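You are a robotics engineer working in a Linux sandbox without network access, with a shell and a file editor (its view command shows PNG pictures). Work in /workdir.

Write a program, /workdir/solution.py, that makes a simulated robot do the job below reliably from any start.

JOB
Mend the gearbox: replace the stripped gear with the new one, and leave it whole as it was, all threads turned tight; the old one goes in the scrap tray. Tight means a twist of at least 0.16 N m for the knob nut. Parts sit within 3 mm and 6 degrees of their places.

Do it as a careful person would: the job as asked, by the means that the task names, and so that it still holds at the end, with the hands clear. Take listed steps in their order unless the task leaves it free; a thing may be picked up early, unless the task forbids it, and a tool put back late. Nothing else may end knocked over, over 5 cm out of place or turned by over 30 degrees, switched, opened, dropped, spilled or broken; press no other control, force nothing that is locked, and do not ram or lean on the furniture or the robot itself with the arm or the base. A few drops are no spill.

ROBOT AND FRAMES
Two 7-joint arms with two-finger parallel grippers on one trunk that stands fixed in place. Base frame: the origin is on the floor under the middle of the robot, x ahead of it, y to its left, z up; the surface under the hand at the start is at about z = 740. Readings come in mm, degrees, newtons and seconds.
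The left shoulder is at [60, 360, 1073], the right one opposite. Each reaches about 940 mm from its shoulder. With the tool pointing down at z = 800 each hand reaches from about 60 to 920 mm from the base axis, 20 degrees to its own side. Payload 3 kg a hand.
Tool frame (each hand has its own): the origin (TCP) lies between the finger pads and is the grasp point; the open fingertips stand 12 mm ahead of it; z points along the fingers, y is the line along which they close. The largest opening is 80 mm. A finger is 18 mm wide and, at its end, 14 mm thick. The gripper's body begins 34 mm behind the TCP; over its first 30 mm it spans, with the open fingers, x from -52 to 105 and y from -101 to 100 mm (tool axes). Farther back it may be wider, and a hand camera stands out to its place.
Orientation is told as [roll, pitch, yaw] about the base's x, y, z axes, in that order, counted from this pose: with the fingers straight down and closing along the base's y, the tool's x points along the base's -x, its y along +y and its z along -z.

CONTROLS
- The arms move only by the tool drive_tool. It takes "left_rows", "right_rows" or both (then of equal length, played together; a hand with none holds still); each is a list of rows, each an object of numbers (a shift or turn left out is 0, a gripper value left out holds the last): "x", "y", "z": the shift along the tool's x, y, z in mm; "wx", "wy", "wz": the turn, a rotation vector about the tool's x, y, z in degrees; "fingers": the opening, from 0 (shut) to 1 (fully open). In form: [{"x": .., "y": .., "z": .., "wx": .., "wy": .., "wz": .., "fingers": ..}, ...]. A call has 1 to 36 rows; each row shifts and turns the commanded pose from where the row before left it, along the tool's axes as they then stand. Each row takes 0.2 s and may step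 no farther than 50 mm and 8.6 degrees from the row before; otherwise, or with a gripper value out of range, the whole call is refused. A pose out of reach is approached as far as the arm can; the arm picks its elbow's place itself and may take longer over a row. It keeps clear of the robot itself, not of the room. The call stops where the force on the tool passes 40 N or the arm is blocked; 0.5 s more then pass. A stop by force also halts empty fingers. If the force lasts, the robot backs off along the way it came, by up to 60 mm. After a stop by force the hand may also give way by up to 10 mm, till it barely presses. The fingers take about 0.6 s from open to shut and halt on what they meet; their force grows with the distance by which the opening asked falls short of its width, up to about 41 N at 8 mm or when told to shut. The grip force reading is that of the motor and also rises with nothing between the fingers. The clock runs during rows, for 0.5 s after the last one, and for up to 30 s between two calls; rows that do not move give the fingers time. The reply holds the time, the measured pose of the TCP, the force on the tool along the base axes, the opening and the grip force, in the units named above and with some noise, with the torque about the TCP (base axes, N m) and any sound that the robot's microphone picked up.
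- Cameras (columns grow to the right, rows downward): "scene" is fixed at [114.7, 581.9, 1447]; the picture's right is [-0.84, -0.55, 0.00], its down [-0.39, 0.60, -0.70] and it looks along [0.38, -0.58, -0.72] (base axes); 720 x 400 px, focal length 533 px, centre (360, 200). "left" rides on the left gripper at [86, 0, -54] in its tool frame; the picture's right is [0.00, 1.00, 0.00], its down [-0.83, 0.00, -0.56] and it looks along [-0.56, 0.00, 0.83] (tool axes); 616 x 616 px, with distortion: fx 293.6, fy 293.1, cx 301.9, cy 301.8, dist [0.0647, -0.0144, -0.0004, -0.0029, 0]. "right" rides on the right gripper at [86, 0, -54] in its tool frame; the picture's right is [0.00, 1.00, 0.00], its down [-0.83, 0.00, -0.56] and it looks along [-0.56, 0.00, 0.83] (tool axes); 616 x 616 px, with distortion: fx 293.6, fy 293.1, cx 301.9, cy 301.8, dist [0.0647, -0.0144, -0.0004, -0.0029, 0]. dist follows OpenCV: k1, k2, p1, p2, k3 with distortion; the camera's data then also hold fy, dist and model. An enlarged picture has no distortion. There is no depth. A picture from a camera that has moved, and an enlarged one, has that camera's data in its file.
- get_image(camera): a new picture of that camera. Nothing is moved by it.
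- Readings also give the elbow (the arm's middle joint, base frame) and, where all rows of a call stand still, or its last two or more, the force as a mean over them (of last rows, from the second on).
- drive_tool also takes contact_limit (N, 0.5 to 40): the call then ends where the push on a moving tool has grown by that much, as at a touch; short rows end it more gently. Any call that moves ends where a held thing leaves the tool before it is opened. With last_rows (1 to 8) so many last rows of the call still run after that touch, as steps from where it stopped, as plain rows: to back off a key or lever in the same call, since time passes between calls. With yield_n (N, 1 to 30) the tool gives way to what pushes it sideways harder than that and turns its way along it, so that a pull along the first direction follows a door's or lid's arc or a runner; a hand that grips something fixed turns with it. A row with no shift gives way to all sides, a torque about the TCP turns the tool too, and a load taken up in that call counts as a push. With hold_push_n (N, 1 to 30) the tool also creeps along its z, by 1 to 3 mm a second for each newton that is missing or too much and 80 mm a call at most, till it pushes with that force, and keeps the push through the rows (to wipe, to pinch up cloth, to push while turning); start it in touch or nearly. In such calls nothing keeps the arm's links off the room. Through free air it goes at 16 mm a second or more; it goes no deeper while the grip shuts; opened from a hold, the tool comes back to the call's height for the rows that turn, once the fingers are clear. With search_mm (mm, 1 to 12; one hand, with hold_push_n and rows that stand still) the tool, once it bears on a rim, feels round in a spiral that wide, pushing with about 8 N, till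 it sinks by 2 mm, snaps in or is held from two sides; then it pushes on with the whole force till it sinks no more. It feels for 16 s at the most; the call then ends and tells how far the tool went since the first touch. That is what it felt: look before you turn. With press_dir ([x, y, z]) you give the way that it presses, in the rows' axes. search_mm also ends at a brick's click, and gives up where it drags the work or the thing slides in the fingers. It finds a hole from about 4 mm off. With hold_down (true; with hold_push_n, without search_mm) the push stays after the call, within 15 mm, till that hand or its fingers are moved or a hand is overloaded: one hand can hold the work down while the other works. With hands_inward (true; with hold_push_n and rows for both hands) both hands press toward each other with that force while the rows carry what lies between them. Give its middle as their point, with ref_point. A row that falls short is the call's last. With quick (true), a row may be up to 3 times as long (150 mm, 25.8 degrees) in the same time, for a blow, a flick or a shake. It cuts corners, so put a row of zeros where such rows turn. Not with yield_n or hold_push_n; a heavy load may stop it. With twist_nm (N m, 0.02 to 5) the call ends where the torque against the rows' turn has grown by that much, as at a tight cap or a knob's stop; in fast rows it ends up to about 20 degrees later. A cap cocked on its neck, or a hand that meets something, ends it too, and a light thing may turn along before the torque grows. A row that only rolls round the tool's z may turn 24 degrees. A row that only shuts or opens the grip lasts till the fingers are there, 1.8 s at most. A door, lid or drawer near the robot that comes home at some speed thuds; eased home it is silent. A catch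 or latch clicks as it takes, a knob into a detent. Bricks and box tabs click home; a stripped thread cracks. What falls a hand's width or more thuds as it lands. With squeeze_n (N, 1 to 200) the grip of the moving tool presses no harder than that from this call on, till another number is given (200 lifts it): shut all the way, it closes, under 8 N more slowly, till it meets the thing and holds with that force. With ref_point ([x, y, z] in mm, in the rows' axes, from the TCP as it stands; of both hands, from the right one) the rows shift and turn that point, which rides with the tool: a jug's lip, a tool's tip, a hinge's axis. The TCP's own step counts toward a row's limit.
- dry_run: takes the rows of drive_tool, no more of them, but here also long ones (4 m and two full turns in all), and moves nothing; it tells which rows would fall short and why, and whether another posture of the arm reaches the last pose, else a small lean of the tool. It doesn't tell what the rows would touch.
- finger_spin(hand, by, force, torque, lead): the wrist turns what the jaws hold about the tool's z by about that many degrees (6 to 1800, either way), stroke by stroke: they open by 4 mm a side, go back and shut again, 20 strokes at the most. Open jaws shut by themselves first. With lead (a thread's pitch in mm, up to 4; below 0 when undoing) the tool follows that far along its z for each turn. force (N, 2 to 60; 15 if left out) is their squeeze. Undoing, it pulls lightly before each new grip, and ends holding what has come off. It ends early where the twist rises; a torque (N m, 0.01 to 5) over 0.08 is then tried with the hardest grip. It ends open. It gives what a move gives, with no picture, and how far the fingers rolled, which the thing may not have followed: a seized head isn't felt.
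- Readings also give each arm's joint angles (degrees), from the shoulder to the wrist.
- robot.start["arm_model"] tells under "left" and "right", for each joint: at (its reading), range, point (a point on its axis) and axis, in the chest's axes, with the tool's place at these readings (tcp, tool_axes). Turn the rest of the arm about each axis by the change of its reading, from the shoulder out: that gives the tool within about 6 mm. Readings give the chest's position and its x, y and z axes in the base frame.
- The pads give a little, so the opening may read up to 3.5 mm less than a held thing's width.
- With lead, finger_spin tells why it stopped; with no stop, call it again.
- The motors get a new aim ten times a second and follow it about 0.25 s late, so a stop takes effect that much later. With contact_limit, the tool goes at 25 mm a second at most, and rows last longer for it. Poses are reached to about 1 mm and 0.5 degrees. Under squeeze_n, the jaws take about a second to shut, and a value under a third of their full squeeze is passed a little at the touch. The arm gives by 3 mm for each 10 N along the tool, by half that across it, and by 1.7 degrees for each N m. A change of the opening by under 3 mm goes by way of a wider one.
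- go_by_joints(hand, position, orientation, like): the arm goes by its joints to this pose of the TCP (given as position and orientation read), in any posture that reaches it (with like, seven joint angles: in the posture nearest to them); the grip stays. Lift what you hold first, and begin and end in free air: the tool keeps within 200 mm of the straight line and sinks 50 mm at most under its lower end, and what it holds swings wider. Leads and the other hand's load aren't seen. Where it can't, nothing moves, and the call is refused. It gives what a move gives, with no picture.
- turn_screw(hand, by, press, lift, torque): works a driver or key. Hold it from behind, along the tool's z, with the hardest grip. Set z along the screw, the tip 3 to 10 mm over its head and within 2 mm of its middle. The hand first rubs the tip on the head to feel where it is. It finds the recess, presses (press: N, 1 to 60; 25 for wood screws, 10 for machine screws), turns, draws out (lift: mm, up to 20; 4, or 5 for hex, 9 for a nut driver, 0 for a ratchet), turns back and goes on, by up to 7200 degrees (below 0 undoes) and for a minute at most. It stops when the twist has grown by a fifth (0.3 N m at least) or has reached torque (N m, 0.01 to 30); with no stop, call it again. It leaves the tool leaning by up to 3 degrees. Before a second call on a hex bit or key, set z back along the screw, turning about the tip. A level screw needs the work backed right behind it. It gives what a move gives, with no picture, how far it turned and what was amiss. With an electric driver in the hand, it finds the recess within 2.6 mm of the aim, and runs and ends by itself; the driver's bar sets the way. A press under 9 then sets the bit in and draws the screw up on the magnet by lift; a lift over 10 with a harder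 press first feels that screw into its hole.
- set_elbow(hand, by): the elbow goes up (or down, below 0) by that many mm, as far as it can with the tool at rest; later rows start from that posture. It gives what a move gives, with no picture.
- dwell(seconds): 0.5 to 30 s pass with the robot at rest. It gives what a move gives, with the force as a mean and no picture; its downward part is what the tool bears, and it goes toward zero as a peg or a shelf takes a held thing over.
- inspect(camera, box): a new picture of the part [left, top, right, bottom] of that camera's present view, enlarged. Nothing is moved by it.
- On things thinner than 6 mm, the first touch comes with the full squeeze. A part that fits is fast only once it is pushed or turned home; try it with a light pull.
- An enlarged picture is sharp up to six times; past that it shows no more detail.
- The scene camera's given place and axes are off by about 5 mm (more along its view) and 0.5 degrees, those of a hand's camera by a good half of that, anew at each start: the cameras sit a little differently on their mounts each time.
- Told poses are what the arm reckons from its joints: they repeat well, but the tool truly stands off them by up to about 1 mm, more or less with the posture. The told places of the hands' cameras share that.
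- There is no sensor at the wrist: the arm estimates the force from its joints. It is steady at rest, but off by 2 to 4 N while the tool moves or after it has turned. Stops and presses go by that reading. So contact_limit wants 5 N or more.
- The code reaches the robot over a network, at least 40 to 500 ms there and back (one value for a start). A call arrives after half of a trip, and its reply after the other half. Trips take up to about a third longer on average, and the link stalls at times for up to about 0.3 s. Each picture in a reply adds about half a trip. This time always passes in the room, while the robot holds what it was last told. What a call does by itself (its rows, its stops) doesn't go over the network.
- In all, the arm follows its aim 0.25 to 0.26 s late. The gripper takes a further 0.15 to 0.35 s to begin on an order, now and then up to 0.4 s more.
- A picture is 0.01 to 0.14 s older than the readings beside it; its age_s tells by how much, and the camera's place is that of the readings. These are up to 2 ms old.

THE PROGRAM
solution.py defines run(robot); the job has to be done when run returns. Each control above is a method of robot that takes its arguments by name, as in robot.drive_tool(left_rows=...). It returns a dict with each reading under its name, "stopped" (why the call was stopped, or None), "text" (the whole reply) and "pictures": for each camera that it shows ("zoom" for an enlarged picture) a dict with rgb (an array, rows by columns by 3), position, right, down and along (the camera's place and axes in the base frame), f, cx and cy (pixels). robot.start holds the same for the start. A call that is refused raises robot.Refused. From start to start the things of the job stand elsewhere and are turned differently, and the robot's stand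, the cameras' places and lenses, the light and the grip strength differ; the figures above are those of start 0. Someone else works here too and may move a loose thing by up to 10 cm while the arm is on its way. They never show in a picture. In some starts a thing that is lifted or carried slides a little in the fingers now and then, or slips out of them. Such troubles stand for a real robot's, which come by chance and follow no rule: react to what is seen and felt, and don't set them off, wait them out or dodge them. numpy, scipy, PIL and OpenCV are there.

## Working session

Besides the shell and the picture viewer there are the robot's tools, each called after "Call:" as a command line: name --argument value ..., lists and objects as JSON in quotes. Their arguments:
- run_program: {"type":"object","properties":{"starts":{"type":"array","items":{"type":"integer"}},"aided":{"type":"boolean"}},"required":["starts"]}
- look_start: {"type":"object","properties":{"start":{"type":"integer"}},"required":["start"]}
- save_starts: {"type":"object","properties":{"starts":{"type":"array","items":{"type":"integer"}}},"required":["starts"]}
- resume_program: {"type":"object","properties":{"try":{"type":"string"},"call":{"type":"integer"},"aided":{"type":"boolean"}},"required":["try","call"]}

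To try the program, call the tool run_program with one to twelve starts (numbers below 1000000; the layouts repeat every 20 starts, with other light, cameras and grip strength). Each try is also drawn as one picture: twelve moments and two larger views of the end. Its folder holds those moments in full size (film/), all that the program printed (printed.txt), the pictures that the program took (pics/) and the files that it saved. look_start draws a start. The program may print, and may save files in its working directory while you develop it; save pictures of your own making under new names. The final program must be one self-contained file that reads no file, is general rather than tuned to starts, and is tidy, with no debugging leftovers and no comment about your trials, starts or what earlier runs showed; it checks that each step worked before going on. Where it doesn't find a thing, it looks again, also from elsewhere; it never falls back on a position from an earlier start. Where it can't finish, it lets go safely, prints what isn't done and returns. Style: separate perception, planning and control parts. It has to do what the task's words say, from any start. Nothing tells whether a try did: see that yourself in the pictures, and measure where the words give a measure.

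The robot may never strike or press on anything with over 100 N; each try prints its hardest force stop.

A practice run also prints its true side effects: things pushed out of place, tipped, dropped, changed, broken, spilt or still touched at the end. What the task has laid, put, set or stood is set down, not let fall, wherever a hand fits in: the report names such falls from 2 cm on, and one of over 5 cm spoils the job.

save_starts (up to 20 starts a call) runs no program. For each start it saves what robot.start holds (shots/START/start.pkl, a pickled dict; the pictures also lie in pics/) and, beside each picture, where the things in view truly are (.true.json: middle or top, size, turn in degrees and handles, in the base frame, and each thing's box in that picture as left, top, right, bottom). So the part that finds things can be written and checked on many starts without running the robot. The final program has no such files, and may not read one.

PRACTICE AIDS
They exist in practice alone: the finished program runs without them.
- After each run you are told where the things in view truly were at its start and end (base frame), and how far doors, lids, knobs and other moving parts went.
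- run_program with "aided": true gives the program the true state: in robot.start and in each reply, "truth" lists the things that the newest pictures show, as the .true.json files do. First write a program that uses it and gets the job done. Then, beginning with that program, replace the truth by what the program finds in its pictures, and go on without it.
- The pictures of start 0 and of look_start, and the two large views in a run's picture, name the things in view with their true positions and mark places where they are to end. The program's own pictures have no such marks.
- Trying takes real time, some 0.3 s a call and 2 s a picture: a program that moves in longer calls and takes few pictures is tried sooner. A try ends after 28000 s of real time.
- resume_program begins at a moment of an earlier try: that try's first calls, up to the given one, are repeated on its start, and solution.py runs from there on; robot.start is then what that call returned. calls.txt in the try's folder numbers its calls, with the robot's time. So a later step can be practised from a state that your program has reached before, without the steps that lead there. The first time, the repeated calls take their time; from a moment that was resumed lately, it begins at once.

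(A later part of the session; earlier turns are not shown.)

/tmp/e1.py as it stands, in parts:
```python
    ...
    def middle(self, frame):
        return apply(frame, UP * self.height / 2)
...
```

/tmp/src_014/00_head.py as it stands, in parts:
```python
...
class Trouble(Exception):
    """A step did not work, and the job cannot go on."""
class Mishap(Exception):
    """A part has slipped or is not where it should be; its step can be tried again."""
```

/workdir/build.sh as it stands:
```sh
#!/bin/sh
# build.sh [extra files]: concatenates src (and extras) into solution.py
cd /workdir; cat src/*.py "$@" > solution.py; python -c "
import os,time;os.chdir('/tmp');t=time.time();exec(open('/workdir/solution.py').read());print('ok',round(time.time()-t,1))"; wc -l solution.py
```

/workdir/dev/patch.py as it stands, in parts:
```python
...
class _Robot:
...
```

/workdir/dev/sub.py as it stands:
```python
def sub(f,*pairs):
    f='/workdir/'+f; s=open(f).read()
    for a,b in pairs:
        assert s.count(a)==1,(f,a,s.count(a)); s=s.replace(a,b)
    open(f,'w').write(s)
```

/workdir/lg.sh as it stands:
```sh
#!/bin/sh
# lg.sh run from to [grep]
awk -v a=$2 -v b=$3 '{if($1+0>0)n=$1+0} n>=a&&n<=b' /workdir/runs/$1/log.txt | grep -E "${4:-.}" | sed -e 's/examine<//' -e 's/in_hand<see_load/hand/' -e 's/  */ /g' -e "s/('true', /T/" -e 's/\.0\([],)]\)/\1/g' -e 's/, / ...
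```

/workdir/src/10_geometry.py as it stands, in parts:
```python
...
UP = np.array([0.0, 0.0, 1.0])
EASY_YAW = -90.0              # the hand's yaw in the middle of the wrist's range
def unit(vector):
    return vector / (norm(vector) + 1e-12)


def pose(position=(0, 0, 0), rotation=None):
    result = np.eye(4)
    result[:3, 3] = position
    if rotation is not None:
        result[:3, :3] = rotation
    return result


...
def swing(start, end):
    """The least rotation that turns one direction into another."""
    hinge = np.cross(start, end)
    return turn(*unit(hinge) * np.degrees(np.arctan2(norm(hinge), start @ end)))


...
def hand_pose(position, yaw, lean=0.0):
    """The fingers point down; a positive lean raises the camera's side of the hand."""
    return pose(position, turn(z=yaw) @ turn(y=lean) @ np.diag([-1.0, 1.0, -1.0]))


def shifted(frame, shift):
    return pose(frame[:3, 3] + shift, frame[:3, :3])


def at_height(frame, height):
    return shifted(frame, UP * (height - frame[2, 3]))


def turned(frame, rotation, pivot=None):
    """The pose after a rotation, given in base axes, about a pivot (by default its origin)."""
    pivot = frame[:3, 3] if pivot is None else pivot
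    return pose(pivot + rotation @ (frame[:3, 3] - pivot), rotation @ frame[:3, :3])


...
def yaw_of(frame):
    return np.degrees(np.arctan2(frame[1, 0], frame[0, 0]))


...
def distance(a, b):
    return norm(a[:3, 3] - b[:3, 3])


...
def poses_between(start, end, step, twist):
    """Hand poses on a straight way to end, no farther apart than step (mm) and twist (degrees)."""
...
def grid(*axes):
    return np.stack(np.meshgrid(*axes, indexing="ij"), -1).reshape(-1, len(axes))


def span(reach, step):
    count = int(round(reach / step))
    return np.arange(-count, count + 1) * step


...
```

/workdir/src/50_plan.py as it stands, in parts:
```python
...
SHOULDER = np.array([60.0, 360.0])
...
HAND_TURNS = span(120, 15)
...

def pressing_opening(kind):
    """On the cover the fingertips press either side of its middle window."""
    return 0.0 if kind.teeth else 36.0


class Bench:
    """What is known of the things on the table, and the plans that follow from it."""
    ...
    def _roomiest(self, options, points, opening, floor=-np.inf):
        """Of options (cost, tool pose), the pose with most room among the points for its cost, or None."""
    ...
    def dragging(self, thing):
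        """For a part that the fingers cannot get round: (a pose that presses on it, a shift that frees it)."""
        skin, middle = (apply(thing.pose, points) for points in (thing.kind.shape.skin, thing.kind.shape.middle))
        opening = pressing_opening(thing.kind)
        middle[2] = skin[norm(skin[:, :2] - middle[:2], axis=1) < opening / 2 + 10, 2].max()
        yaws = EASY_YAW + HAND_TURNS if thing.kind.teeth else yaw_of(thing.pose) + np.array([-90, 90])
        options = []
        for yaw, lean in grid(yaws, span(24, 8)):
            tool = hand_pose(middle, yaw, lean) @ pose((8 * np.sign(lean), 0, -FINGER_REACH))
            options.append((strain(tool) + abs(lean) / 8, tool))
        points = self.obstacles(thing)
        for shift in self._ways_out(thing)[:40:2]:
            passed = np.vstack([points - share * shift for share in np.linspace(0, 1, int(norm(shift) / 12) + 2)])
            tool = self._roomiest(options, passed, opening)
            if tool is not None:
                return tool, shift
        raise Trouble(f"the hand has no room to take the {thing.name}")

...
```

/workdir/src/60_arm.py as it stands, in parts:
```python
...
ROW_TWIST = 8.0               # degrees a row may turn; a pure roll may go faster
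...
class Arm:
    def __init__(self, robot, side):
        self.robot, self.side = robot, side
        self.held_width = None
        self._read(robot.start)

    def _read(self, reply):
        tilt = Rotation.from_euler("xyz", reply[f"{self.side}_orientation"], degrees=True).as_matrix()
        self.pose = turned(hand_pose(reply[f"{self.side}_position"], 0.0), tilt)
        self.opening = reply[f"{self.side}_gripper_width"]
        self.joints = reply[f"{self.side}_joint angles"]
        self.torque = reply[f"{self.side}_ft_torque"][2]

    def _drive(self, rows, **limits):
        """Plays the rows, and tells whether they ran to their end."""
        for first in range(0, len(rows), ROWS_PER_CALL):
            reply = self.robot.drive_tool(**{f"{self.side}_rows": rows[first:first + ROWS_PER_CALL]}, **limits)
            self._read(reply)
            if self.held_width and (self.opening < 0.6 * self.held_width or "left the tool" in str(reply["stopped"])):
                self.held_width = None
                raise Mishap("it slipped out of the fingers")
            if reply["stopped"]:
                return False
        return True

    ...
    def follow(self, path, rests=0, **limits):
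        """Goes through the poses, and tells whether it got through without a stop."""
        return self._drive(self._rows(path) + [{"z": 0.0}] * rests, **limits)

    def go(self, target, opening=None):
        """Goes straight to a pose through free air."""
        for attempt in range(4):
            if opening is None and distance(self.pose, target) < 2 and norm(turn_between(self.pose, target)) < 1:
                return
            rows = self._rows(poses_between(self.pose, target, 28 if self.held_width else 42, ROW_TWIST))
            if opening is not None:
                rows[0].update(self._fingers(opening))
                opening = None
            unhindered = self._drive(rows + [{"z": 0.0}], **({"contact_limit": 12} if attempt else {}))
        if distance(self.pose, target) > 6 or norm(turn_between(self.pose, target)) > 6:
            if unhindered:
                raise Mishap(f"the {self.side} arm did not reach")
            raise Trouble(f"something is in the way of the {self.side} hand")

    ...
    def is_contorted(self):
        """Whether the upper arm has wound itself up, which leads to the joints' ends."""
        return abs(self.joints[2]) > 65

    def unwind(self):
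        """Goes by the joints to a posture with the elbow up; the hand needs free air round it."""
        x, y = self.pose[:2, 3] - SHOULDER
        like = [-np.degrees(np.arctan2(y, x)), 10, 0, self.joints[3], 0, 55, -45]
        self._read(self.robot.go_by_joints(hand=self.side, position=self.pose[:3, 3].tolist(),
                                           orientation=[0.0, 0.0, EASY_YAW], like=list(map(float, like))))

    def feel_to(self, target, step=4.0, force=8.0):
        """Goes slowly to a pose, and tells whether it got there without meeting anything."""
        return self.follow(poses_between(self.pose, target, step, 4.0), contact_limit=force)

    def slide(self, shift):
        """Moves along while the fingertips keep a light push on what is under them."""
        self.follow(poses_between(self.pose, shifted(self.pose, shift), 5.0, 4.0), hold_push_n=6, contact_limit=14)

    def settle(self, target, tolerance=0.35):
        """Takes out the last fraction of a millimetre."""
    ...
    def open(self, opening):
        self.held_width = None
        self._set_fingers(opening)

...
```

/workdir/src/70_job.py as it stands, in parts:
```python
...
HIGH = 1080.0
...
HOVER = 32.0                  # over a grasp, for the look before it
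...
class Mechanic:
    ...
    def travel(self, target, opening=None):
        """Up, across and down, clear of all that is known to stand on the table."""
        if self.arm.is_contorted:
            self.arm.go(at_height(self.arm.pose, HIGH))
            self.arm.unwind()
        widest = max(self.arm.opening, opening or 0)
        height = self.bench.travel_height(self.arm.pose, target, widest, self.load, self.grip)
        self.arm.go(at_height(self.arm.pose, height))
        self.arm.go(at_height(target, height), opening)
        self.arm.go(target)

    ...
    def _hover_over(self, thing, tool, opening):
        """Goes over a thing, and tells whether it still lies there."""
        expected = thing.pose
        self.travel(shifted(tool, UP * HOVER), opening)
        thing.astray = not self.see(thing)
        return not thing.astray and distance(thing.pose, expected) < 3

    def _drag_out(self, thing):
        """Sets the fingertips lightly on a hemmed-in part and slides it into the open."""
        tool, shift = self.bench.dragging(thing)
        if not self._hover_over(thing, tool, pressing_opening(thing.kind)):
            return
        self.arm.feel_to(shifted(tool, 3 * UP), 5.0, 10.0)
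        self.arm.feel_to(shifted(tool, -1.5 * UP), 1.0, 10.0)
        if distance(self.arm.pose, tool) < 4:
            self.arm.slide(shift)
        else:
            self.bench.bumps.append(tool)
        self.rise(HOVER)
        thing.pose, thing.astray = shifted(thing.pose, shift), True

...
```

```bash
cd /workdir; W=170 ./lg.sh 018_start10 0 60
```

```text
===== 0 take off the cover
1 go<travel<_search_round [387.9,205,957.6] [1.1,0,-89.7] F [-0.1,0.9,-1] Tz -0.08 w 17.9 g 0.0 
2 go<travel<_search_round [392.8,298.1,958.2] [0.1,0.2,-89.9] F [-0.8,0,0] Tz -0.15 w 80.0 g 0.1 
4 FIT spot<_search_round COVER [449.89,201.55,747.5] y-89.8 t0.0 s0.96 T[449,203,752],-90,0)
5 go<travel<_hover_over [455.5,200.6,958.1] [0,-7.9,-0.1] F [1,-0.8,1.4] Tz 0.16 w 36.0 g 0.1 
6 go<travel<_hover_over [455.6,200.7,799.1] [0.1,-7.9,0.3] F [1.2,-1.4,1.4] Tz -0.07 w 36.0 g 0.1 
7 FIT see<_hover_over COVER [449.67,201.72,747.88] y-89.7 t0.2 s0.96 T[449,203,752],-90,0)
8 feel_to<_drag_out<take [455.7,201.7,770] [0,-7.9,0.3] F [-0.9,1.1,-1] Tz -0.09 w 36.0 g 0.1 
9 feel_to<_drag_out<take [455.6,202.1,768.3] [0,-7.9,0.3] F [0.6,-1,-0.3] Tz 0.17 w 36.0 g 0.0 STOP row 5 : the force on the tool changed by as much as was asked; the com
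10 slide<_drag_out<take [455.8,268,766.7] [0.2,-7.9,0.4] F [-0.2,-1.9,3.2] Tz 0.02 w 35.8 g 0.1 STOP row 15 : the force on the tool passed its limit at 40 N (the readings
11 go<rise<_drag_out [456,267,798.8] [0.2,-8,0.3] F [1,-1,0.4] Tz 0.07 w 36.0 g 0.2 
12 go<travel<_search_round [455.2,267.2,957.7] [0.1,-8,0.3] F [1.5,-1.7,-0.3] Tz 0.03 w 36.0 g 0.1 
13 go<travel<_search_round [450.2,496.7,958.1] [0,0.1,-89.9] F [-1.5,-0.2,-0.8] Tz -0.06 w 80.0 g 0.0 
15 FIT spot<_search_round COVER [453.31,238.24,748.02] y-88.8 t0.0 s0.96 T[452,239,752],-89,0)
16 go<travel<_hover_over [456.9,237.6,958.7] [0,16,-179.2] F [-2.1,1.7,-2.3] Tz -0.08 w 35.8 g 0.1 
17 go<travel<_hover_over [457.3,239.4,799.6] [0.4,16,-178.4] F [-2.3,1.2,-1.2] Tz -0.03 w 35.8 g 0.0 
18 FIT see<_hover_over COVER [452.65,238.24,747.66] y-88.9 t0.3 s0.92 T[452,239,752],-89,0)
19 feel_to<_drag_out<take [457.3,238,772.2] [-0.4,16.1,-179] F [0.6,-0.2,0.6] Tz 0.08 w 35.8 g 0.0 
20 feel_to<_drag_out<take [457.7,237.9,768.9] [0,15.7,-178.8] F [-1.1,-0.2,8.2] Tz -0.19 w 35.8 g 0.0 
21 slide<_drag_out<take [456,251.3,769] [0,15.7,-179] F [-0.2,0.6,-1.7] Tz -0.24 w 35.8 g 0.0 STOP row 5 : the force on the tool changed by as much as was asked; the comm
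22 go<rise<_drag_out [456.3,251.5,800.8] [0.1,15.8,-178.9] F [0.4,-0.3,-0.1] Tz -0.17 w 35.8 g 0.0 
23 go<travel<_search_round [456.1,250.9,957.8] [0.1,15.8,-179] F [-0.4,-0.7,0.1] Tz -0.18 w 35.8 g 0.1 
24 go<travel<_search_round [452.9,533.2,958.8] [0,-0.3,-89.9] F [-0.4,-0.6,0] Tz -0.19 w 80.0 g 0.1 
26 FIT spot<_search_round COVER [452.86,242.67,747.96] y-89.0 t0.0 s0.96 T[452,244,752],-89,0)
27 go<travel<_hover_over [455.6,242.8,956.7] [-0.1,16,-179.3] F [-0.2,1,-0.2] Tz -0.11 w 36.5 g 0.1 
28 go<travel<_hover_over [457.3,242.5,959] [-0.1,16,-179.2] F [-0.2,-0.6,-0.6] Tz -0.11 w 36.5 g 0.2 
29 go<travel<_hover_over [456.4,243,799.9] [-0.1,15.9,-178.8] F [-1,-0.4,-0.4] Tz -0.06 w 36.5 g 0.1 
30 FIT see<_hover_over COVER [452.13,242.6,747.67] y-89.0 t0.3 s0.94 T[452,244,752],-89,0)
31 feel_to<_drag_out<take [457.6,242.5,772] [-0.1,15.9,-178.9] F [1.8,-0.6,-0.8] Tz -0.06 w 36.5 g 0.1 
32 feel_to<_drag_out<take [456.3,242.6,768.8] [0.1,16.3,-178.8] F [-0.8,-1.9,5.1] Tz 0.07 w 36.5 g 0.0 
33 slide<_drag_out<take [457.2,421.6,765.3] [-0.1,16.4,-179.1] F [-2.2,-5.4,6.9] Tz -0.03 w 35.8 g 0.1 
34 slide<_drag_out<take [457.5,441.5,765.4] [0,16.4,-179.2] F [0.5,-4,6.4] Tz 0.05 w 35.7 g 0.1 
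35 go<rise<_drag_out [457.9,442.9,795] [-0.1,16.4,-179.2] F [-0.7,0.1,-1.3] Tz -0.08 w 36.5 g 0.2 
36 go<rise<_drag_out [457.7,441.6,797.9] [-0.1,16.4,-179.2] F [-0.3,-0.3,0.2] Tz 0.13 w 36.5 g 0.1 
37 go<travel<_search_round [458.1,442.4,958.1] [0.2,16.2,-179] F [-0.7,-0.5,2.1] Tz 0.24 w 36.5 g 0.0 
38 go<travel<_search_round [457.7,452.9,958.2] [0.4,15.1,-169.2] F [-0.5,0.6,0.6] Tz 0.04 w 80.0 g 0.0 
39 go<travel<_search_round [457.6,456.7,959.8] [0.4,15.1,-165.6] F [0.4,-0.8,0.1] Tz 0.08 w 80.0 g 0.0 
40 go<travel<_search_round [457.5,459.4,961.6] [0.2,15.6,-162.7] F [-1,0.1,-0.2] Tz 0.05 w 80.0 g 0.1 
41 go<travel<_search_round [456.9,463,963] [0.7,15.8,-159.5] F [1,-0.9,-0.9] Tz -0.09 w 80.0 g 0.0 
PRINT Trying again to take off the cover: the left arm did not reach.
42 go<travel<_search_round [457.1,463.1,964] [0.7,15.8,-159.5] F [0.8,-0.9,0.5] Tz -0.09 w 80.0 g 0.0 
43 go<travel<_search_round [457.1,463.1,963.9] [0.7,15.8,-159.5] F [0,0,0.2] Tz 0.05 w 80.0 g 0.1 
44 go<travel<_search_round [456.9,463,965] [0.7,15.8,-159.6] F [0.8,-0.4,0.4] Tz -0.13 w 80.0 g 0.1 
45 go<travel<_search_round [456.7,463,965.9] [0.5,16.2,-159.6] F [-0.3,-0.7,0.8] Tz 0.05 w 80.0 g 0.0 
PRINT Trying again to take off the cover: the left arm did not reach.
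46 go<travel<_search_round [456.7,463,967] [0.5,16.2,-159.6] F [-0.5,-0.7,0.6] Tz 0.24 w 80.0 g 0.0 
47 go<travel<_search_round [456.7,462.9,967.9] [0.5,16.2,-159.6] F [-0.4,0.2,-0.4] Tz -0.12 w 80.0 g 0.0 
48 go<travel<_search_round [456.8,463,968.8] [0.5,16.2,-159.6] F [0.2,0.5,0.5] Tz -0.08 w 80.0 g 0.2 
49 go<travel<_search_round [456.7,462.3,970.1] [0.4,16.7,-159.7] F [-0.2,0.3,-0.5] Tz -0.04 w 80.0 g 0.1 
PRINT Trying again to take off the cover: the left arm did not reach.
50 go<travel<_search_round [456.8,462.7,971.7] [0.3,16.7,-159.7] F [-0.5,0.7,-1.3] Tz -0.05 w 80.0 g 0.0 
51 go<travel<_search_round [456.5,463.3,972.7] [0.8,16.9,-159.5] F [0.9,0.7,0.3] Tz 0.03 w 80.0 g 0.1 
52 go<travel<_search_round [455.8,462.3,973.6] [0.8,16.9,-159.6] F [-0.5,-0.1,-0.7] Tz -0.03 w 80.0 g 0.0 
53 go<travel<_search_round [455.6,462.2,975.3] [0.7,17.3,-159.6] F [0,-0.4,0] Tz 0.02 w 80.0 g 0.0 
PRINT Trying again to take off the cover: the left arm did not reach.
54 go<travel<_search_round [455.7,462.9,976.1] [0.7,17.3,-159.6] F [0.7,-0.3,-0.7] Tz -0.03 w 80.0 g 0.1 
55 go<travel<_search_round [455.7,462.8,977.1] [0.7,17.4,-159.6] F [-0.3,0.1,-0.3] Tz 0.0 w 80.0 g 0.0 
56 go<travel<_search_round [456,462.6,978.2] [0.7,17.4,-159.6] F [-0.6,-0.5,0.7] Tz 0.03 w 80.0 g 0.1 
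57 go<travel<_search_round [455,461.5,979.2] [0.8,17.8,-159.6] F [0.1,-0.8,0.7] Tz 0.09 w 80.0 g 0.1 
PRINT Trying again to take off the cover: the left arm did not reach.
58 go<travel<_search_round [455.2,462.4,982.1] [0.7,18.2,-159.6] F [0.1,-0.6,0.5] Tz 0.18 w 80.0 g 0.0 
59 go<travel<_search_round [454.9,462.8,984.6] [0.7,18.2,-159.5] F [0.7,0.7,0.9] Tz -0.28 w 80.0 g 0.1 
60 go<travel<_search_round [453.9,462,987.7] [1,18.9,-159.5] F [-1.2,0.2,-0.7] Tz 0.07 w 80.0 g 0.1 
```

```bash
cd /workdir; grep -E "^(2|5|6|10|13|16|17|24|27|29|33|35|37|38|41|60|70) t" runs/018_start10/log.txt | sed -e 's/ F .* J / J /' | cut -c1-150
```

```text
2 t328.2/7 go<travel<_search_round [392.8, 298.1, 958.2] [0.1, 0.2, -89.9] J 0,-28,12,164,8,43,-85  
5 t334.3/16 go<travel<_hover_over [455.5, 200.6, 958.1] [0.0, -7.9, -0.1] J -15,-17,40,154,14,32,13  
6 t336.2/18 go<travel<_hover_over [455.6, 200.7, 799.1] [0.1, -7.9, 0.3] J -7,18,21,150,-54,10,65  
10 t344.7/40 slide<_drag_out<take [455.8, 268.0, 766.7] [0.2, -7.9, 0.4] J -5,22,6,149,-69,3,70 STOP stopped in row 15 (left hand): the force on the t
13 t351.5/50 go<travel<_search_round [450.2, 496.7, 958.1] [0.0, 0.1, -89.9] J -20,-13,1,152,0,41,-109  
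16 t358.1/61 go<travel<_hover_over [456.9, 237.6, 958.7] [0.0, 16.0, -179.2] J 8,-17,10,162,-6,21,-156  
17 t360.2/63 go<travel<_hover_over [457.3, 239.4, 799.6] [0.4, 16.0, -178.4] J -7,18,12,147,-96,5,-79  
24 t373.6/88 go<travel<_search_round [452.9, 533.2, 958.8] [0.0, -0.3, -89.9] J -26,-10,2,149,1,42,-114  
27 t380.0/99 go<travel<_hover_over [455.6, 242.8, 956.7] [-0.1, 16.0, -179.3] J 6,-18,12,162,-4,20,-158  
29 t383.2/103 go<travel<_hover_over [456.4, 243.0, 799.9] [-0.1, 15.9, -178.8] J -12,18,17,148,-95,7,-81  
33 t395.7/139 slide<_drag_out<take [457.2, 421.6, 765.3] [-0.1, 16.4, -179.1] J -34,27,12,138,-135,-1,-67  
35 t398.5/147 go<rise<_drag_out [457.9, 442.9, 795.0] [-0.1, 16.4, -179.2] J -28,22,4,138,-132,-7,-71  
37 t401.9/150 go<travel<_search_round [458.1, 442.4, 958.1] [0.2, 16.2, -179.0] J 30,4,-48,131,-165,-32,-28  
38 t403.6/155 go<travel<_search_round [457.7, 452.9, 958.2] [0.4, 15.1, -169.2] J 43,7,-61,130,-165,-32,-19  
41 t406.7/159 go<travel<_search_round [456.9, 463.0, 963.0] [0.7, 15.8, -159.5] J 53,8,-72,130,-165,-32,-10  
60 t425.5/180 go<travel<_search_round [453.9, 462.0, 987.7] [1.0, 18.9, -159.5] J 84,9,-105,132,-163,-33,-11  
70 t435.3/191 go<withdraw [452.5, 462.1, 1008.4] [1.5, 21.5, -159.4] J 106,10,-127,132,-164,-33,-11  
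```

```bash
cd /workdir; cat > /tmp/e.py <<'E'
exec(open('dev/sub.py').read())
sub('src/50_plan.py',
('''def pressing_opening(kind):
    """On the cover the fingertips press either side of its middle window."""
    return 0.0 if kind.teeth else 36.0


''',''),
('''        """For a part that the fingers cannot get round: (a pose that presses on it, a shift that frees it)."""
''','''        """For a part that the fingers cannot get round: a pose for the shut fingers, and a shift that frees it.

        They stand on top of a round part, and hook into the cover's middle window with one edge.
        """
'''),
('''        opening = pressing_opening(thing.kind)
        middle[2] = skin[norm(skin[:, :2] - middle[:2], axis=1) < opening / 2 + 10, 2].max()
        yaws = EASY_YAW + HAND_TURNS if thing.kind.teeth else yaw_of(thing.pose) + np.array([-90, 90])
        options = []
        for yaw, lean in grid(yaws, span(24, 8)):
''','''        if thing.kind.teeth:
            middle[2] = skin[norm(skin[:, :2] - middle[:2], axis=1) < 10, 2].max()
            stances = grid(EASY_YAW + HAND_TURNS, span(24, 8))
        else:
            middle[2] = max(middle[2], self.level + 2)
            stances = grid(yaw_of(thing.pose) + np.array([-90, 90]), [-24, -16, 16, 24])
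        options = []
        for yaw, lean in stances:
'''),
("self._roomiest(options, passed, opening)","self._roomiest(options, passed, 0.0)"))
sub('src/60_arm.py',
('''        self.held_width = None
        self._read(robot.start)''','''        self.held_width = None
        self.fell_short = False
        self._read(robot.start)'''),
('''            if unhindered:
''','''            if unhindered:
                self.fell_short = True
'''),
('''        """Whether the upper arm has wound itself up, which leads to the joints' ends."""
        return abs(self.joints[2]) > 65

    def unwind(self):
        """Goes by the joints to a posture with the elbow up; the hand needs free air round it."""
        x, y = self.pose[:2, 3] - SHOULDER
        like = [-np.degrees(np.arctan2(y, x)), 10, 0, self.joints[3], 0, 55, -45]
        self._read(self.robot.go_by_joints(hand=self.side, position=self.pose[:3, 3].tolist(),
                                           orientation=[0.0, 0.0, EASY_YAW], like=list(map(float, like))))
''','''        """Whether the upper arm or the forearm has wound itself up, which leads to the joints' ends."""
        return self.fell_short or abs(self.joints[2]) > 65 or abs(self.joints[4]) > 110

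    def unwind(self, height):
        """Takes the hand up into free air, and from there by the joints into a plain posture."""
        x, y = unit(self.pose[:2, 3] - SHOULDER)
        aloft = turned(at_height(self.pose, height), swing(self.pose[:3, 2], np.array([x, y, -1.5])))
        self.follow(poses_between(self.pose, aloft, 28, ROW_TWIST))
        if self.pose[2, 3] < height - 150:
            raise Trouble(f"the {self.side} arm cannot get up")
        like = [-np.degrees(np.arctan2(y, x)), 10, 0, self.joints[3], 0, 55, -45]
        self.fell_short = False
        self._read(self.robot.go_by_joints(hand=self.side, position=aloft[:3, 3].tolist(),
                                           orientation=[0.0, 0.0, EASY_YAW], like=list(map(float, like))))
'''),
('''        self.torque = reply[f"{self.side}_ft_torque"][2]
''','''        self.torque = reply[f"{self.side}_ft_torque"][2]
        if self.held_width and (self.opening < 0.6 * self.held_width or "left the tool" in str(reply["stopped"])):
            self.held_width = None
            raise Mishap("it slipped out of the fingers")
'''),
('''            if self.held_width and (self.opening < 0.6 * self.held_width or "left the tool" in str(reply["stopped"])):
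                self.held_width = None
                raise Mishap("it slipped out of the fingers")
            if reply''','''            if reply'''),
('''    def slide(self, shift):
        """Moves along while the fingertips keep a light push on what is under them."""
        self.follow(poses_between(self.pose, shifted(self.pose, shift), 5.0, 4.0), hold_push_n=6, contact_limit=14)

''',''),
('''    def feel_to(self, target, step=4.0, force=8.0):''','''    def feel_to(self, target, step, force, **limits):'''),
('''step, 4.0), contact_limit=force)''','''step, 4.0), contact_limit=force, **limits)'''))
sub('src/70_job.py',
('''        self.travel(shifted(tool, UP * HOVER), opening)
        thing.astray''','''        try:
            self.travel(shifted(tool, UP * HOVER), opening)
        except Mishap:
            self.bench.bumps.append(tool)
            return False
        thing.astray'''),
('''        self.arm.feel_to(shifted(tool, 3 * UP), 5.0, 10.0)
        self.arm.feel_to(shifted(tool, -1.5 * UP), 1.0, 10.0)
        if distance(self.arm.pose, tool) < 4:
            self.arm.slide(shift)
''','''        if self.arm.feel_to(shifted(tool, 5 * UP), 5.0, 10.0):
            self.arm.feel_to(tool, 1.0, 10.0)
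        if distance(self.arm.pose, tool) < 4:
            push = {"hold_push_n": 5} if thing.kind.teeth else {}
            self.arm.feel_to(shifted(self.arm.pose, shift), 5.0, 14.0, **push)
'''),
('''thing.pose, thing.astray = shifted(thing.pose, shift), True''','''thing.pose, thing.astray = pose((*self.arm.pose[:2, 3], self.bench.level)), True'''))
E
python /tmp/e.py; cat > dev/probe.py <<'E'

def run(robot):
    robot = _Robot(robot); arm = Arm(robot, 'left'); arm.unwind(HIGH); arm.go(hand_pose((450, 500, 950), -90))
E
./build.sh dev/patch.py dev/probe.py; head -3 runs/018_start10/calls.txt; wc -l runs/018_start10/calls.txt
```

```text
[0] ok 0.4
1959 solution.py
1 1.3 s drive_tool
2 4.3 s drive_tool
3 5.7 s drive_tool
260 runs/018_start10/calls.txt
```

Call:
resume_program --try "018_start10" --call 226

```text
start 10: the program ran to its end; ended at 414 s after 3 calls; force stops 1, the hardest at 40 N; side effects: none; picture: runs/019_start10/film.png
truly, at the start (base frame, mm): blue gear middle [513.0, 224.0, 789.0], turned -90.0 degrees; new gear middle [532.0, 453.0, 759.0], turned 45.0 degrees; orange gear middle [513.0, 164.0, 812.0], turned -90.0 degrees; gearbox cover middle [513.0, 200.0, 813.0], turned -90.0 degrees; knob nut middle [513.0, 280.0, 824.0], turned -90.0 degrees; knob nut middle [513.0, 120.0, 824.0], turned -90.0 degrees; stripped gear middle [513.0, 195.0, 799.0], turned -90.0 degrees; scrap tray top [566.0, 41.0, 754.0], turned -1.0 degrees; scrap tray middle [566.0, 41.0, 763.0], turned -1.0 degrees; gearbox base middle [513.0, 200.0, 786.0], turned -90.0 degrees; gearbox repair board middle [478.0, 200.0, 751.0], turned -90.0 degrees; gearbox leaflet middle [759.0, 246.0, 873.0], turned -93.0 degrees
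truly, at the end (base frame, mm): blue gear middle [514.0, 223.0, 789.0], turned -90.0 degrees; new gear middle [532.0, 453.0, 759.0], turned 45.0 degrees; orange gear middle [514.0, 163.0, 812.0], turned -90.0 degrees; gearbox cover middle [457.0, 414.0, 752.0], turned -89.0 degrees; knob nut middle [513.0, 365.0, 758.0], turned -146.0 degrees; knob nut middle [513.0, -70.0, 758.0], turned -113.0 degrees; stripped gear middle [514.0, 194.0, 799.0], turned -90.0 degrees; scrap tray top [566.0, 41.0, 754.0], turned -1.0 degrees; gearbox base middle [514.0, 199.0, 786.0], turned -90.0 degrees; gearbox repair board middle [478.0, 200.0, 751.0], turned -90.0 degrees; black patch lead middle [598.0, -543.0, 743.0]; gearbox leaflet middle [759.0, 246.0, 873.0], turned -93.0 degrees; red patch lead middle [598.0, -688.0, 743.0]; black patch plug middle [699.0, -498.0, 746.0], turned -90.0 degrees
```

```bash
cd /workdir; sed -e 's/ F .* J / J /' runs/019_start10/log.txt | cut -c1-150; python - <<'E'
exec(open('dev/sub.py').read())
sub('src/70_job.py',('''            self.arm.go(at_height(self.arm.pose, HIGH))
            self.arm.unwind()
''','''            self.arm.unwind(HIGH)
'''),("pressing_opening(thing.kind)","0.0"))
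E
python dev/mkresume.py 014_start18 138 3 2 "Bench.girth_grasp = lambda s, t: None"; ./build.sh dev/patch.py dev/resume.py
```

```text
1 t405.1/127 unwind [458.6, 443.3, 1079.9] [-6.0, 33.0, -179.7] J -133,70,123,159,-78,58,-139  
2 t412.0/136 unwind [457.8, 440.8, 1079.8] [-0.1, -0.1, -90.0] J 26,-30,-34,142,-18,65,-86  
3 t413.8/138 go [449.7, 501.0, 950.6] [0.0, 0.1, -89.9] J 25,-16,-47,151,-18,42,-96  
[0] ok 0.3
1972 solution.py
```

Call:
resume_program --try "014_start18" --call 138 --aided true

```text
start 18: the program ran to its end; ended at 312 s after 60 calls; force stops 1, the hardest at 40 N; side effects: none; picture: runs/020_start18/film.png
truly, at the start (base frame, mm): blue gear middle [513.0, 74.0, 789.0], turned -90.0 degrees; new gear middle [414.0, 206.0, 759.0], turned -153.0 degrees; orange gear middle [513.0, 14.0, 812.0], turned -90.0 degrees; gearbox cover middle [513.0, 50.0, 813.0], turned -90.0 degrees; knob nut middle [513.0, 130.0, 824.0], turned -90.0 degrees; knob nut middle [513.0, -30.0, 824.0], turned -90.0 degrees; stripped gear middle [513.0, 45.0, 799.0], turned -90.0 degrees; scrap tray top [530.0, -128.0, 754.0], turned 101.0 degrees; scrap tray middle [530.0, -128.0, 763.0], turned 101.0 degrees; gearbox leaflet middle [756.0, 15.0, 873.0], turned -92.0 degrees; gearbox base middle [513.0, 50.0, 786.0], turned -90.0 degrees; gearbox repair board middle [478.0, 50.0, 751.0], turned -90.0 degrees
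truly, at the end (base frame, mm): blue gear middle [513.0, 74.0, 789.0], turned -90.0 degrees; new gear middle [414.0, 206.0, 759.0], turned -153.0 degrees; orange gear middle [513.0, 14.0, 812.0], turned -91.0 degrees; gearbox cover middle [513.0, 51.0, 813.0], turned -90.0 degrees; knob nut middle [514.0, 215.0, 758.0], turned -68.0 degrees; knob nut middle [513.0, -265.0, 758.0], turned 71.0 degrees; stripped gear middle [513.0, 45.0, 799.0], turned -90.0 degrees; scrap tray top [535.0, -132.0, 754.0], turned 101.0 degrees; scrap tray middle [535.0, -132.0, 763.0], turned 101.0 degrees; gearbox base middle [513.0, 50.0, 786.0], turned -90.0 degrees; gearbox leaflet middle [756.0, 15.0, 873.0], turned -92.0 degrees; gearbox repair board middle [478.0, 50.0, 751.0], turned -90.0 degrees; black patch lead middle [598.0, -693.0, 743.0]
[57] The gearbox is mended, and the stripped gear lies in the scrap tray.
```

```bash
cd /workdir; W=170 ./lg.sh 020_start18 0 50 "_drag_out|FIT"
```

```text
4 FIT spot<_search_round NUT [467.12,-59.01,750.41] y2.3 t0.0 s0.90 T[467,-60,758],-7,0)
7 FIT see<_hover_over NUT [467.1,-59.96,749.87] y2.3 t0.1 s0.88 T[467,-60,758],-7,0)
8 feel_to<_drag_out<take [470.3,-54.1,786.7] [0.3,8,-120.1] F [0.7,0.7,1.2] Tz -0.06 w 0.0 g 20.8 
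9 feel_to<_drag_out<take [470.3,-53.4,779.9] [-0.3,8,-119.7] F [-0.8,-1.4,-1.4] Tz -0.05 w 0.0 g 22.1 
10 feel_to<_drag_out<take [461.9,-59.1,779.4] [0,7.9,-119.6] F [-0.5,0.3,-1.6] Tz -0.02 w 14.1 g 0.0 STOP row 4 : the force on the tool passed its limit at 40 N (the read
11 go<rise<_drag_out [462.5,-59.8,811.6] [0,7.9,-119.6] F [-1.4,-0.6,0.3] Tz -0.03 w 0.0 g 0.0 
15 FIT spot<_search_round NUT [467.54,-58.82,750.3] y2.2 t0.0 s0.87 T[468,-60,758],-7,0)
18 FIT see<_hover_over NUT [467.52,-59.64,750.34] y2.2 t0.0 s0.90 T[468,-60,758],-7,0)
19 feel_to<_drag_out<take [470.9,-53.9,785.8] [-0.1,7.9,-120] F [-2.5,0.8,0.6] Tz 0.05 w 0.0 g 20.9 
20 feel_to<_drag_out<take [470.5,-54,781.1] [0.2,8.3,-119.9] F [0.8,-1.6,2] Tz -0.04 w 0.0 g 21.8 
21 feel_to<_drag_out<take [431,-74.5,772.6] [0.2,8.1,-119.8] F [0.9,-1.8,1.4] Tz -0.03 w 0.0 g 21.0 
22 go<rise<_drag_out [431.3,-74.3,804.6] [0.3,8,-119.8] F [1.1,-1.7,1.1] Tz 0.04 w 0.0 g 20.9 
26 FIT spot<_search_round NUT [458.91,-59.4,754.22] y11.0 t0.0 s0.20 T[462,-61,760],-8,34)
29 FIT spot<_search_round NUT [461.24,-61.16,749.55] y0.3 t0.0 s0.22 T[462,-61,760],-8,34)
32 FIT spot<_search_round NUT [457.71,-61.82,750.82] y4.3 t0.0 s0.21 T[462,-61,760],-8,34)
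42 FIT see<_hover_over NUT [466.28,-60.04,753.33] y-109.6 t33.6 s0.86 T[462,-61,760],-8,34)
44 FIT see<_close_on NUT [466.5,-60.04,753.29] y-109.6 t33.7 s0.86 T[462,-61,760],-8,34)
48 FIT hand<_lift NUT [466.29,-59.57,779.94] y-110.0 t33.6 s0.86 T[462,-61,787],-9,34)
```

```bash
cd /workdir; python - <<'E'
exec(open('dev/sub.py').read())
sub('src/70_job.py',('''            push = {"hold_push_n": 5} if thing.kind.teeth else {}
            self.arm.feel_to(shifted(self.arm.pose, shift), 5.0, 14.0, **push)
''','''            self.arm.feel_to(shifted(tool, shift), 5.0, 14.0)
'''))
sub('src/60_arm.py',("force, **limits):","force):"),("contact_limit=force, **limits)","contact_limit=force)"))
sub('src/50_plan.py',("< 10, 2].max()","< 10, 2].max() - 1"))
E
python dev/mkresume.py 014_start18 138 3 2; ./build.sh dev/patch.py dev/resume.py
```

```text
[0] ok 0.3
1971 solution.py
```

Call:
resume_program --try "014_start18" --call 138 --aided true

```text
start 18: the program ran to its end; ended at 315 s after 44 calls; force stops 0; side effects: none; picture: runs/021_start18/film.png
truly, at the start (base frame, mm): blue gear middle [513.0, 74.0, 789.0], turned -90.0 degrees; new gear middle [414.0, 206.0, 759.0], turned -153.0 degrees; orange gear middle [513.0, 14.0, 812.0], turned -90.0 degrees; gearbox cover middle [513.0, 50.0, 813.0], turned -90.0 degrees; knob nut middle [513.0, 130.0, 824.0], turned -90.0 degrees; knob nut middle [513.0, -30.0, 824.0], turned -90.0 degrees; stripped gear middle [513.0, 45.0, 799.0], turned -90.0 degrees; scrap tray top [530.0, -128.0, 754.0], turned 101.0 degrees; scrap tray middle [530.0, -128.0, 763.0], turned 101.0 degrees; gearbox leaflet middle [756.0, 15.0, 873.0], turned -92.0 degrees; gearbox base middle [513.0, 50.0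, 786.0], turned -90.0 degrees; gearbox repair board middle [478.0, 50.0, 751.0], turned -90.0 degrees
truly, at the end (base frame, mm): blue gear middle [513.0, 74.0, 789.0], turned -90.0 degrees; new gear middle [414.0, 206.0, 759.0], turned -153.0 degrees; orange gear middle [513.0, 14.0, 812.0], turned -91.0 degrees; gearbox cover middle [513.0, 51.0, 813.0], turned -90.0 degrees; knob nut middle [514.0, 215.0, 758.0], turned -68.0 degrees; knob nut middle [408.0, -100.0, 758.0], turned 63.0 degrees; stripped gear middle [513.0, 45.0, 799.0], turned -90.0 degrees; scrap tray top [531.0, -128.0, 754.0], turned 100.0 degrees; scrap tray middle [531.0, -128.0, 763.0], turned 100.0 degrees; gearbox base middle [513.0, 50.0, 786.0], turned -90.0 degrees; gearbox repair board middle [478.0, 50.0, 751.0], turned -90.0 degrees; gearbox leaflet middle [756.0, 15.0, 873.0], turned -92.0 degrees; black patch lead middle [598.0, -693.0, 743.0]
[41] The gearbox is mended, and the stripped gear lies in the scrap tray.
```

```bash
cd /workdir; W=150 ./lg.sh 021_start18 0 50 "_drag_out|FIT|STOP|close"; python dev/mkresume.py 014_start10 189 4 3; ./build.sh dev/patch.py dev/resume.py
```

```text
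4 FIT spot<_search_round NUT [467.02,-58.91,750.49] y2.3 t0.0 s0.90 T[467,-60,758],-7,0)
7 FIT see<_hover_over NUT [467.11,-60.22,750.15] y2.2 t0.2 s0.95 T[467,-60,758],-7,0)
8 feel_to<_close_on<take [457.1,-58.2,770.4] [0.2,44.1,170.1] F [1.6,0.8,-1.3] Tz -0.03 w 42.2 g 0.0 
9 FIT see<_close_on NUT [466.92,-60.21,749.96] y2.3 t0.2 s0.96 T[467,-60,758],-7,0)
10 _set_fingers<close<_close_on [457.1,-58.2,770.4] [0.2,44,170.4] F [0.3,-1.8,-1.1] Tz 0.14 w 24.7 g 27.3 
12 FIT hand<_lift NUT [467.48,-59.05,775.83] y1.4 t0.7 s0.92 T[468,-59,784],-8,1)
23 FIT spot<_search_round NUT [413,-90.04,750.01] y11.2 t0.0 s0.90 T[413,-91,758],62,0)
26 FIT see<_hover_over NUT [412.62,-90.65,749.9] y11.2 t0.0 s0.93 T[413,-91,758],62,0)
27 feel_to<_close_on<take [412.1,-90.9,766.6] [0,0,-89.7] F [0.1,0.1,-1.5] Tz -0.16 w 42.6 g 0.1 
28 FIT see<_close_on NUT [412.53,-90.36,749.97] y11.2 t0.1 s0.94 T[413,-91,758],62,0)
29 settle<_close_on<take [413.1,-90.3,765.7] [0,0,-89.7] F [-0.7,-0.2,-0.3] Tz -0.15 w 42.6 g 0.1 
30 settle<_close_on<take [412.5,-90.8,766.1] [0,0,-90.2] F [-0.9,0,0.9] Tz 0.0 w 42.6 g 0.1 
31 _set_fingers<close<_close_on [412.5,-90.9,765.9] [0,0,-90.2] F [-1.2,0.6,2.1] Tz -0.11 w 24.3 g 26.6 
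33 FIT hand<_lift NUT [411.97,-90.46,775.66] y11.4 t0.1 s0.92 T[412,-91,784],62,0)
36 FIT hand<_lower_onto NUT [407.59,-100.08,772.08] y11.4 t0.1 s0.93 T[408,-100,780],62,0)
38 FIT hand<_lower_onto NUT [407.89,-99.29,750.13] y11.4 t0.1 s0.91 T[408,-100,758],62,0)
41 FIT see<park NUT [407.61,-99.29,750.16] y11.9 t0.0 s0.93 T[408,-100,758],63,0)
[0] ok 0.3
1971 solution.py
```

Call:
resume_program --try "014_start10" --call 189 --aided true

```text
start 10: the program ran to its end; ended at 394 s after 38 calls; force stops 0; side effects: none; picture: runs/022_start10/film.png
truly, at the start (base frame, mm): blue gear middle [513.0, 224.0, 789.0], turned -90.0 degrees; new gear middle [532.0, 453.0, 759.0], turned 45.0 degrees; orange gear middle [513.0, 164.0, 812.0], turned -90.0 degrees; gearbox cover middle [513.0, 200.0, 813.0], turned -90.0 degrees; knob nut middle [513.0, 280.0, 824.0], turned -90.0 degrees; knob nut middle [513.0, 120.0, 824.0], turned -90.0 degrees; stripped gear middle [513.0, 195.0, 799.0], turned -90.0 degrees; scrap tray top [566.0, 41.0, 754.0], turned -1.0 degrees; scrap tray middle [566.0, 41.0, 763.0], turned -1.0 degrees; gearbox base middle [513.0, 200.0, 786.0], turned -90.0 degrees; gearbox repair board middle [478.0, 200.0, 751.0], turned -90.0 degrees; gearbox leaflet middle [759.0, 246.0, 873.0], turned -93.0 degrees
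truly, at the end (base frame, mm): blue gear middle [514.0, 223.0, 789.0], turned -90.0 degrees; new gear middle [532.0, 453.0, 759.0], turned 45.0 degrees; orange gear middle [514.0, 163.0, 812.0], turned -90.0 degrees; gearbox cover middle [387.0, 206.0, 764.0], turned -90.0 degrees; knob nut middle [513.0, 365.0, 758.0], turned -146.0 degrees; knob nut middle [513.0, -70.0, 758.0], turned -113.0 degrees; stripped gear middle [514.0, 194.0, 799.0], turned -90.0 degrees; scrap tray top [566.0, 41.0, 754.0], turned -1.0 degrees; gearbox base middle [514.0, 199.0, 786.0], turned -90.0 degrees; gearbox repair board middle [478.0, 200.0, 751.0], turned -90.0 degrees; scrap tray middle [566.0, 41.0, 763.0], turned -1.0 degrees; black patch lead middle [598.0, -543.0, 743.0]; gearbox leaflet middle [759.0, 246.0, 873.0], turned -93.0 degrees; red patch lead middle [598.0, -688.0, 743.0]; black patch plug middle [699.0, -498.0, 746.0], turned -90.0 degrees
[35] The gearbox is mended, and the stripped gear lies in the scrap tray.
```

```bash
cd /workdir; W=150 ./lg.sh 022_start10 0 50 "_drag_out|FIT|STOP|close|unwind"; python dev/mkresume.py 014_start4 153 3 2; ./build.sh dev/patch.py dev/resume.py
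```

```text
4 FIT spot<_search_round COVER [449.95,201.61,747.5] y-89.8 t0.0 s0.96 T[449,203,752],-90,0)
7 FIT see<_hover_over COVER [449.51,201.82,747.3] y-89.8 t0.4 s0.86 T[449,203,752],-90,0)
8 feel_to<_drag_out<take [453.8,201.5,770.4] [-0.1,16.2,-179.8] F [-2.5,1.4,-0.2] Tz 0.15 w 0.0 g 20.7 
9 feel_to<_drag_out<take [453.5,201.8,766.4] [-0.1,16.2,-179.9] F [0.7,0.4,2.5] Tz 0.07 w 0.0 g 21.1 
10 feel_to<_drag_out<take [452.6,381.9,766.3] [-0.2,15.9,-179.9] F [1.8,-1.8,1.5] Tz 0.0 w 0.0 g 21.3 
11 feel_to<_drag_out<take [453.1,401.9,766.4] [-0.2,15.9,-179.9] F [-0.1,2.4,0.5] Tz 0.05 w 0.0 g 20.9 
12 go<rise<_drag_out [452.9,401.8,798.1] [-0.2,15.4,-179.9] F [-0.8,1.4,0.5] Tz -0.03 w 0.0 g 20.9 
13 unwind<travel<_search_round [452.9,401.7,1079.9] [-3.8,33.7,179.2] F [0,2,0.6] Tz -0.1 w 0.0 g 21.1 
14 unwind<travel<_search_round [452.6,401.7,1080.1] [0,0,-90.1] F [0.5,1.9,1.7] Tz 0.16 w 0.0 g 21.1 
18 FIT spot<_search_round COVER [450.27,398.7,748.01] y-86.9 t0.0 s0.97 T[449,400,752],-87,0)
21 FIT see<_hover_over COVER [449.6,398.91,747.67] y-86.9 t0.1 s0.96 T[449,400,752],-87,0)
22 feel_to<_close_on<take [449.8,399,762.4] [0,0,-86.7] F [0.9,0.8,1.2] Tz 0.18 w 52.8 g 0.0 
23 FIT see<_close_on COVER [449.39,399.21,747.63] y-86.9 t0.2 s0.95 T[449,400,752],-87,0)
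24 _set_fingers<close<_close_on [449.6,398.9,762.2] [-0.1,0,-87] F [-0.5,-0.2,0.8] Tz 0.03 w 34.6 g 31.0 
26 FIT hand<_lift COVER [450.07,399.13,773.83] y-86.9 t0.2 s0.93 T[450,400,778],-87,0)
30 FIT hand<_lower_onto COVER [389.02,205.2,781.82] y-90.2 t0.2 s0.90 T[389,206,787],-90,0)
31 feel_to<_lower_onto<park [387.2,204.9,774.3] [-0.1,-0.1,-90.2] F [0.6,-0.5,-1.5] Tz 0.02 w 34.6 g 30.7 STOP row 8 : the force on the tool changed b
32 FIT hand<_lower_onto COVER [387.7,205.25,759.45] y-90.2 t0.1 s0.92 T[387,206,765],-90,0)
35 FIT see<park COVER [387.78,205.32,759.9] y-90.1 t0.0 s0.95 T[387,206,764],-90,0)
[0] ok 0.3
1971 solution.py
```

Call:
resume_program --try "014_start4" --call 153 --aided true

```text
start 4: the program ran to its end; ended at 927 s after 406 calls; force stops 0; side effects: none; picture: runs/023_start4/film.png
truly, at the start (base frame, mm): blue gear middle [463.0, 174.0, 789.0], turned -90.0 degrees; new gear middle [469.0, 359.0, 759.0], turned 168.0 degrees; orange gear middle [463.0, 114.0, 812.0], turned -90.0 degrees; gearbox cover middle [463.0, 150.0, 813.0], turned -90.0 degrees; knob nut middle [463.0, 230.0, 824.0], turned -90.0 degrees; knob nut middle [463.0, 70.0, 824.0], turned -90.0 degrees; stripped gear middle [463.0, 145.0, 799.0], turned -90.0 degrees; scrap tray top [478.0, -85.0, 754.0], turned -90.0 degrees; scrap tray middle [478.0, -85.0, 763.0], turned -90.0 degrees; gearbox base middle [463.0, 150.0, 786.0], turned -90.0 degrees; gearbox repair board middle [428.0, 150.0, 751.0], turned -90.0 degrees; gearbox leaflet middle [705.0, 76.0, 873.0], turned -94.0 degrees
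truly, at the end (base frame, mm): blue gear middle [463.0, 174.0, 789.0], turned -90.0 degrees; new gear middle [469.0, 359.0, 759.0], turned 168.0 degrees; orange gear middle [463.0, 114.0, 812.0], turned -89.0 degrees; gearbox cover middle [463.0, 150.0, 813.0], turned -90.0 degrees; knob nut middle [523.0, 300.0, 758.0], turned -157.0 degrees; knob nut middle [591.0, 46.0, 750.0], turned -60.0 degrees; stripped gear middle [463.0, 145.0, 799.0], turned -89.0 degrees; scrap tray top [478.0, -85.0, 754.0], turned -90.0 degrees; gearbox leaflet middle [705.0, 76.0, 873.0], turned -94.0 degrees; gearbox base middle [463.0, 150.0, 786.0], turned -90.0 degrees; scrap tray middle [478.0, -85.0, 763.0], turned -90.0 degrees; gearbox repair board middle [428.0, 150.0, 751.0], turned -90.0 degrees; black patch lead middle [549.0, -593.0, 743.0]; black patch plug middle [649.0, -548.0, 746.0], turned -90.0 degrees; black patch plug middle [649.0, -638.0, 746.0], turned -90.0 degrees; red patch lead middle [549.0, -738.0, 743.0]
[403] Stopped: the knob nut could not be taken. Not done: take off the second knob nut; take off the cover; take out the orange gear; lay the stripped gear in the scrap tray; fit the new gear; put the orange gear back; put the cover back; screw the first knob nut tight; screw the second knob nut tight; check the finished work.
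```

```bash
cd /workdir; W=150 ./lg.sh 023_start4 10 50 "_drag_out|FIT|STOP|close|unwind"
```

```text
10 FIT spot<_search_round NUT [738.06,77.09,753.11] y-1.2 t0.0 s0.15 T[590,44,750],-57,24)
11 FIT spot<_search_round NUT [761.89,55.52,752.51] y-15.0 t0.0 s0.18 T[590,44,750],-57,24)
14 FIT spot<_search_round NUT [588.68,47.24,747.86] y-0.5 t0.0 s0.22 T[590,44,750],-57,24)
15 FIT spot<_search_round NUT [885.54,-354.14,752.97] y8.6 t0.0 s0.04 T[590,44,750],-57,24)
16 FIT spot<_search_round NUT [701.75,-46.33,753.7] y-14.1 t0.0 s0.16 T[590,44,750],-57,24)
26 FIT see<_hover_over NUT [587.39,43.12,741.76] y-17.9 t24.4 s0.76 T[590,44,750],-57,24)
30 FIT see<_hover_over NUT [587.48,42.76,741.77] y-18.0 t24.3 s0.79 T[590,44,750],-57,24)
31 feel_to<_drag_out<take [592.9,44.5,781.2] [-0.1,-24.2,14.8] F [0.6,1,-1] Tz 0.13 w 0.0 g 32.0 
32 feel_to<_drag_out<take [593.1,44.7,776.7] [-0.1,-24.2,14.9] F [0.2,0.2,0.6] Tz 0.02 w 0.0 g 31.6 
33 feel_to<_drag_out<take [558.4,44.7,776.1] [-0.1,-24.2,14.9] F [0.5,0.3,-1.7] Tz -0.12 w 0.0 g 31.5 
34 go<rise<_drag_out [559,45.1,808.2] [0,-24.1,15.3] F [-0.8,-1.9,0.3] Tz -0.06 w 0.0 g 32.1 
38 FIT spot<_search_round NUT [591.47,45.97,743.16] y-4.0 t0.0 s0.24 T[590,45,750],-58,24)
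39 FIT spot<_search_round NUT [767.84,26.82,746.7] y-5.9 t0.0 s0.13 T[590,45,750],-58,24)
40 FIT spot<_search_round NUT [801.83,-3.65,746.35] y5.3 t0.0 s0.15 T[590,45,750],-58,24)
41 FIT spot<_search_round NUT [778.36,21.71,749.22] y-11.8 t0.0 s0.15 T[590,45,750],-58,24)
44 FIT spot<_search_round NUT [591.49,45.41,744.29] y-6.8 t0.0 s0.29 T[590,45,750],-58,24)
45 FIT spot<_search_round NUT [750.06,68.68,747.96] y10.8 t0.0 s0.17 T[590,45,750],-58,24)
46 FIT spot<_search_round NUT [728.37,87.2,750.12] y-3.5 t0.0 s0.19 T[590,45,750],-58,24)
49 FIT spot<_search_round NUT [590.1,45.5,744.83] y-5.5 t0.0 s0.24 T[590,45,750],-58,24)
50 FIT spot<_search_round NUT [885.94,-359.11,752.46] y-5.9 t0.0 s0.05 T[590,45,750],-58,24)
```

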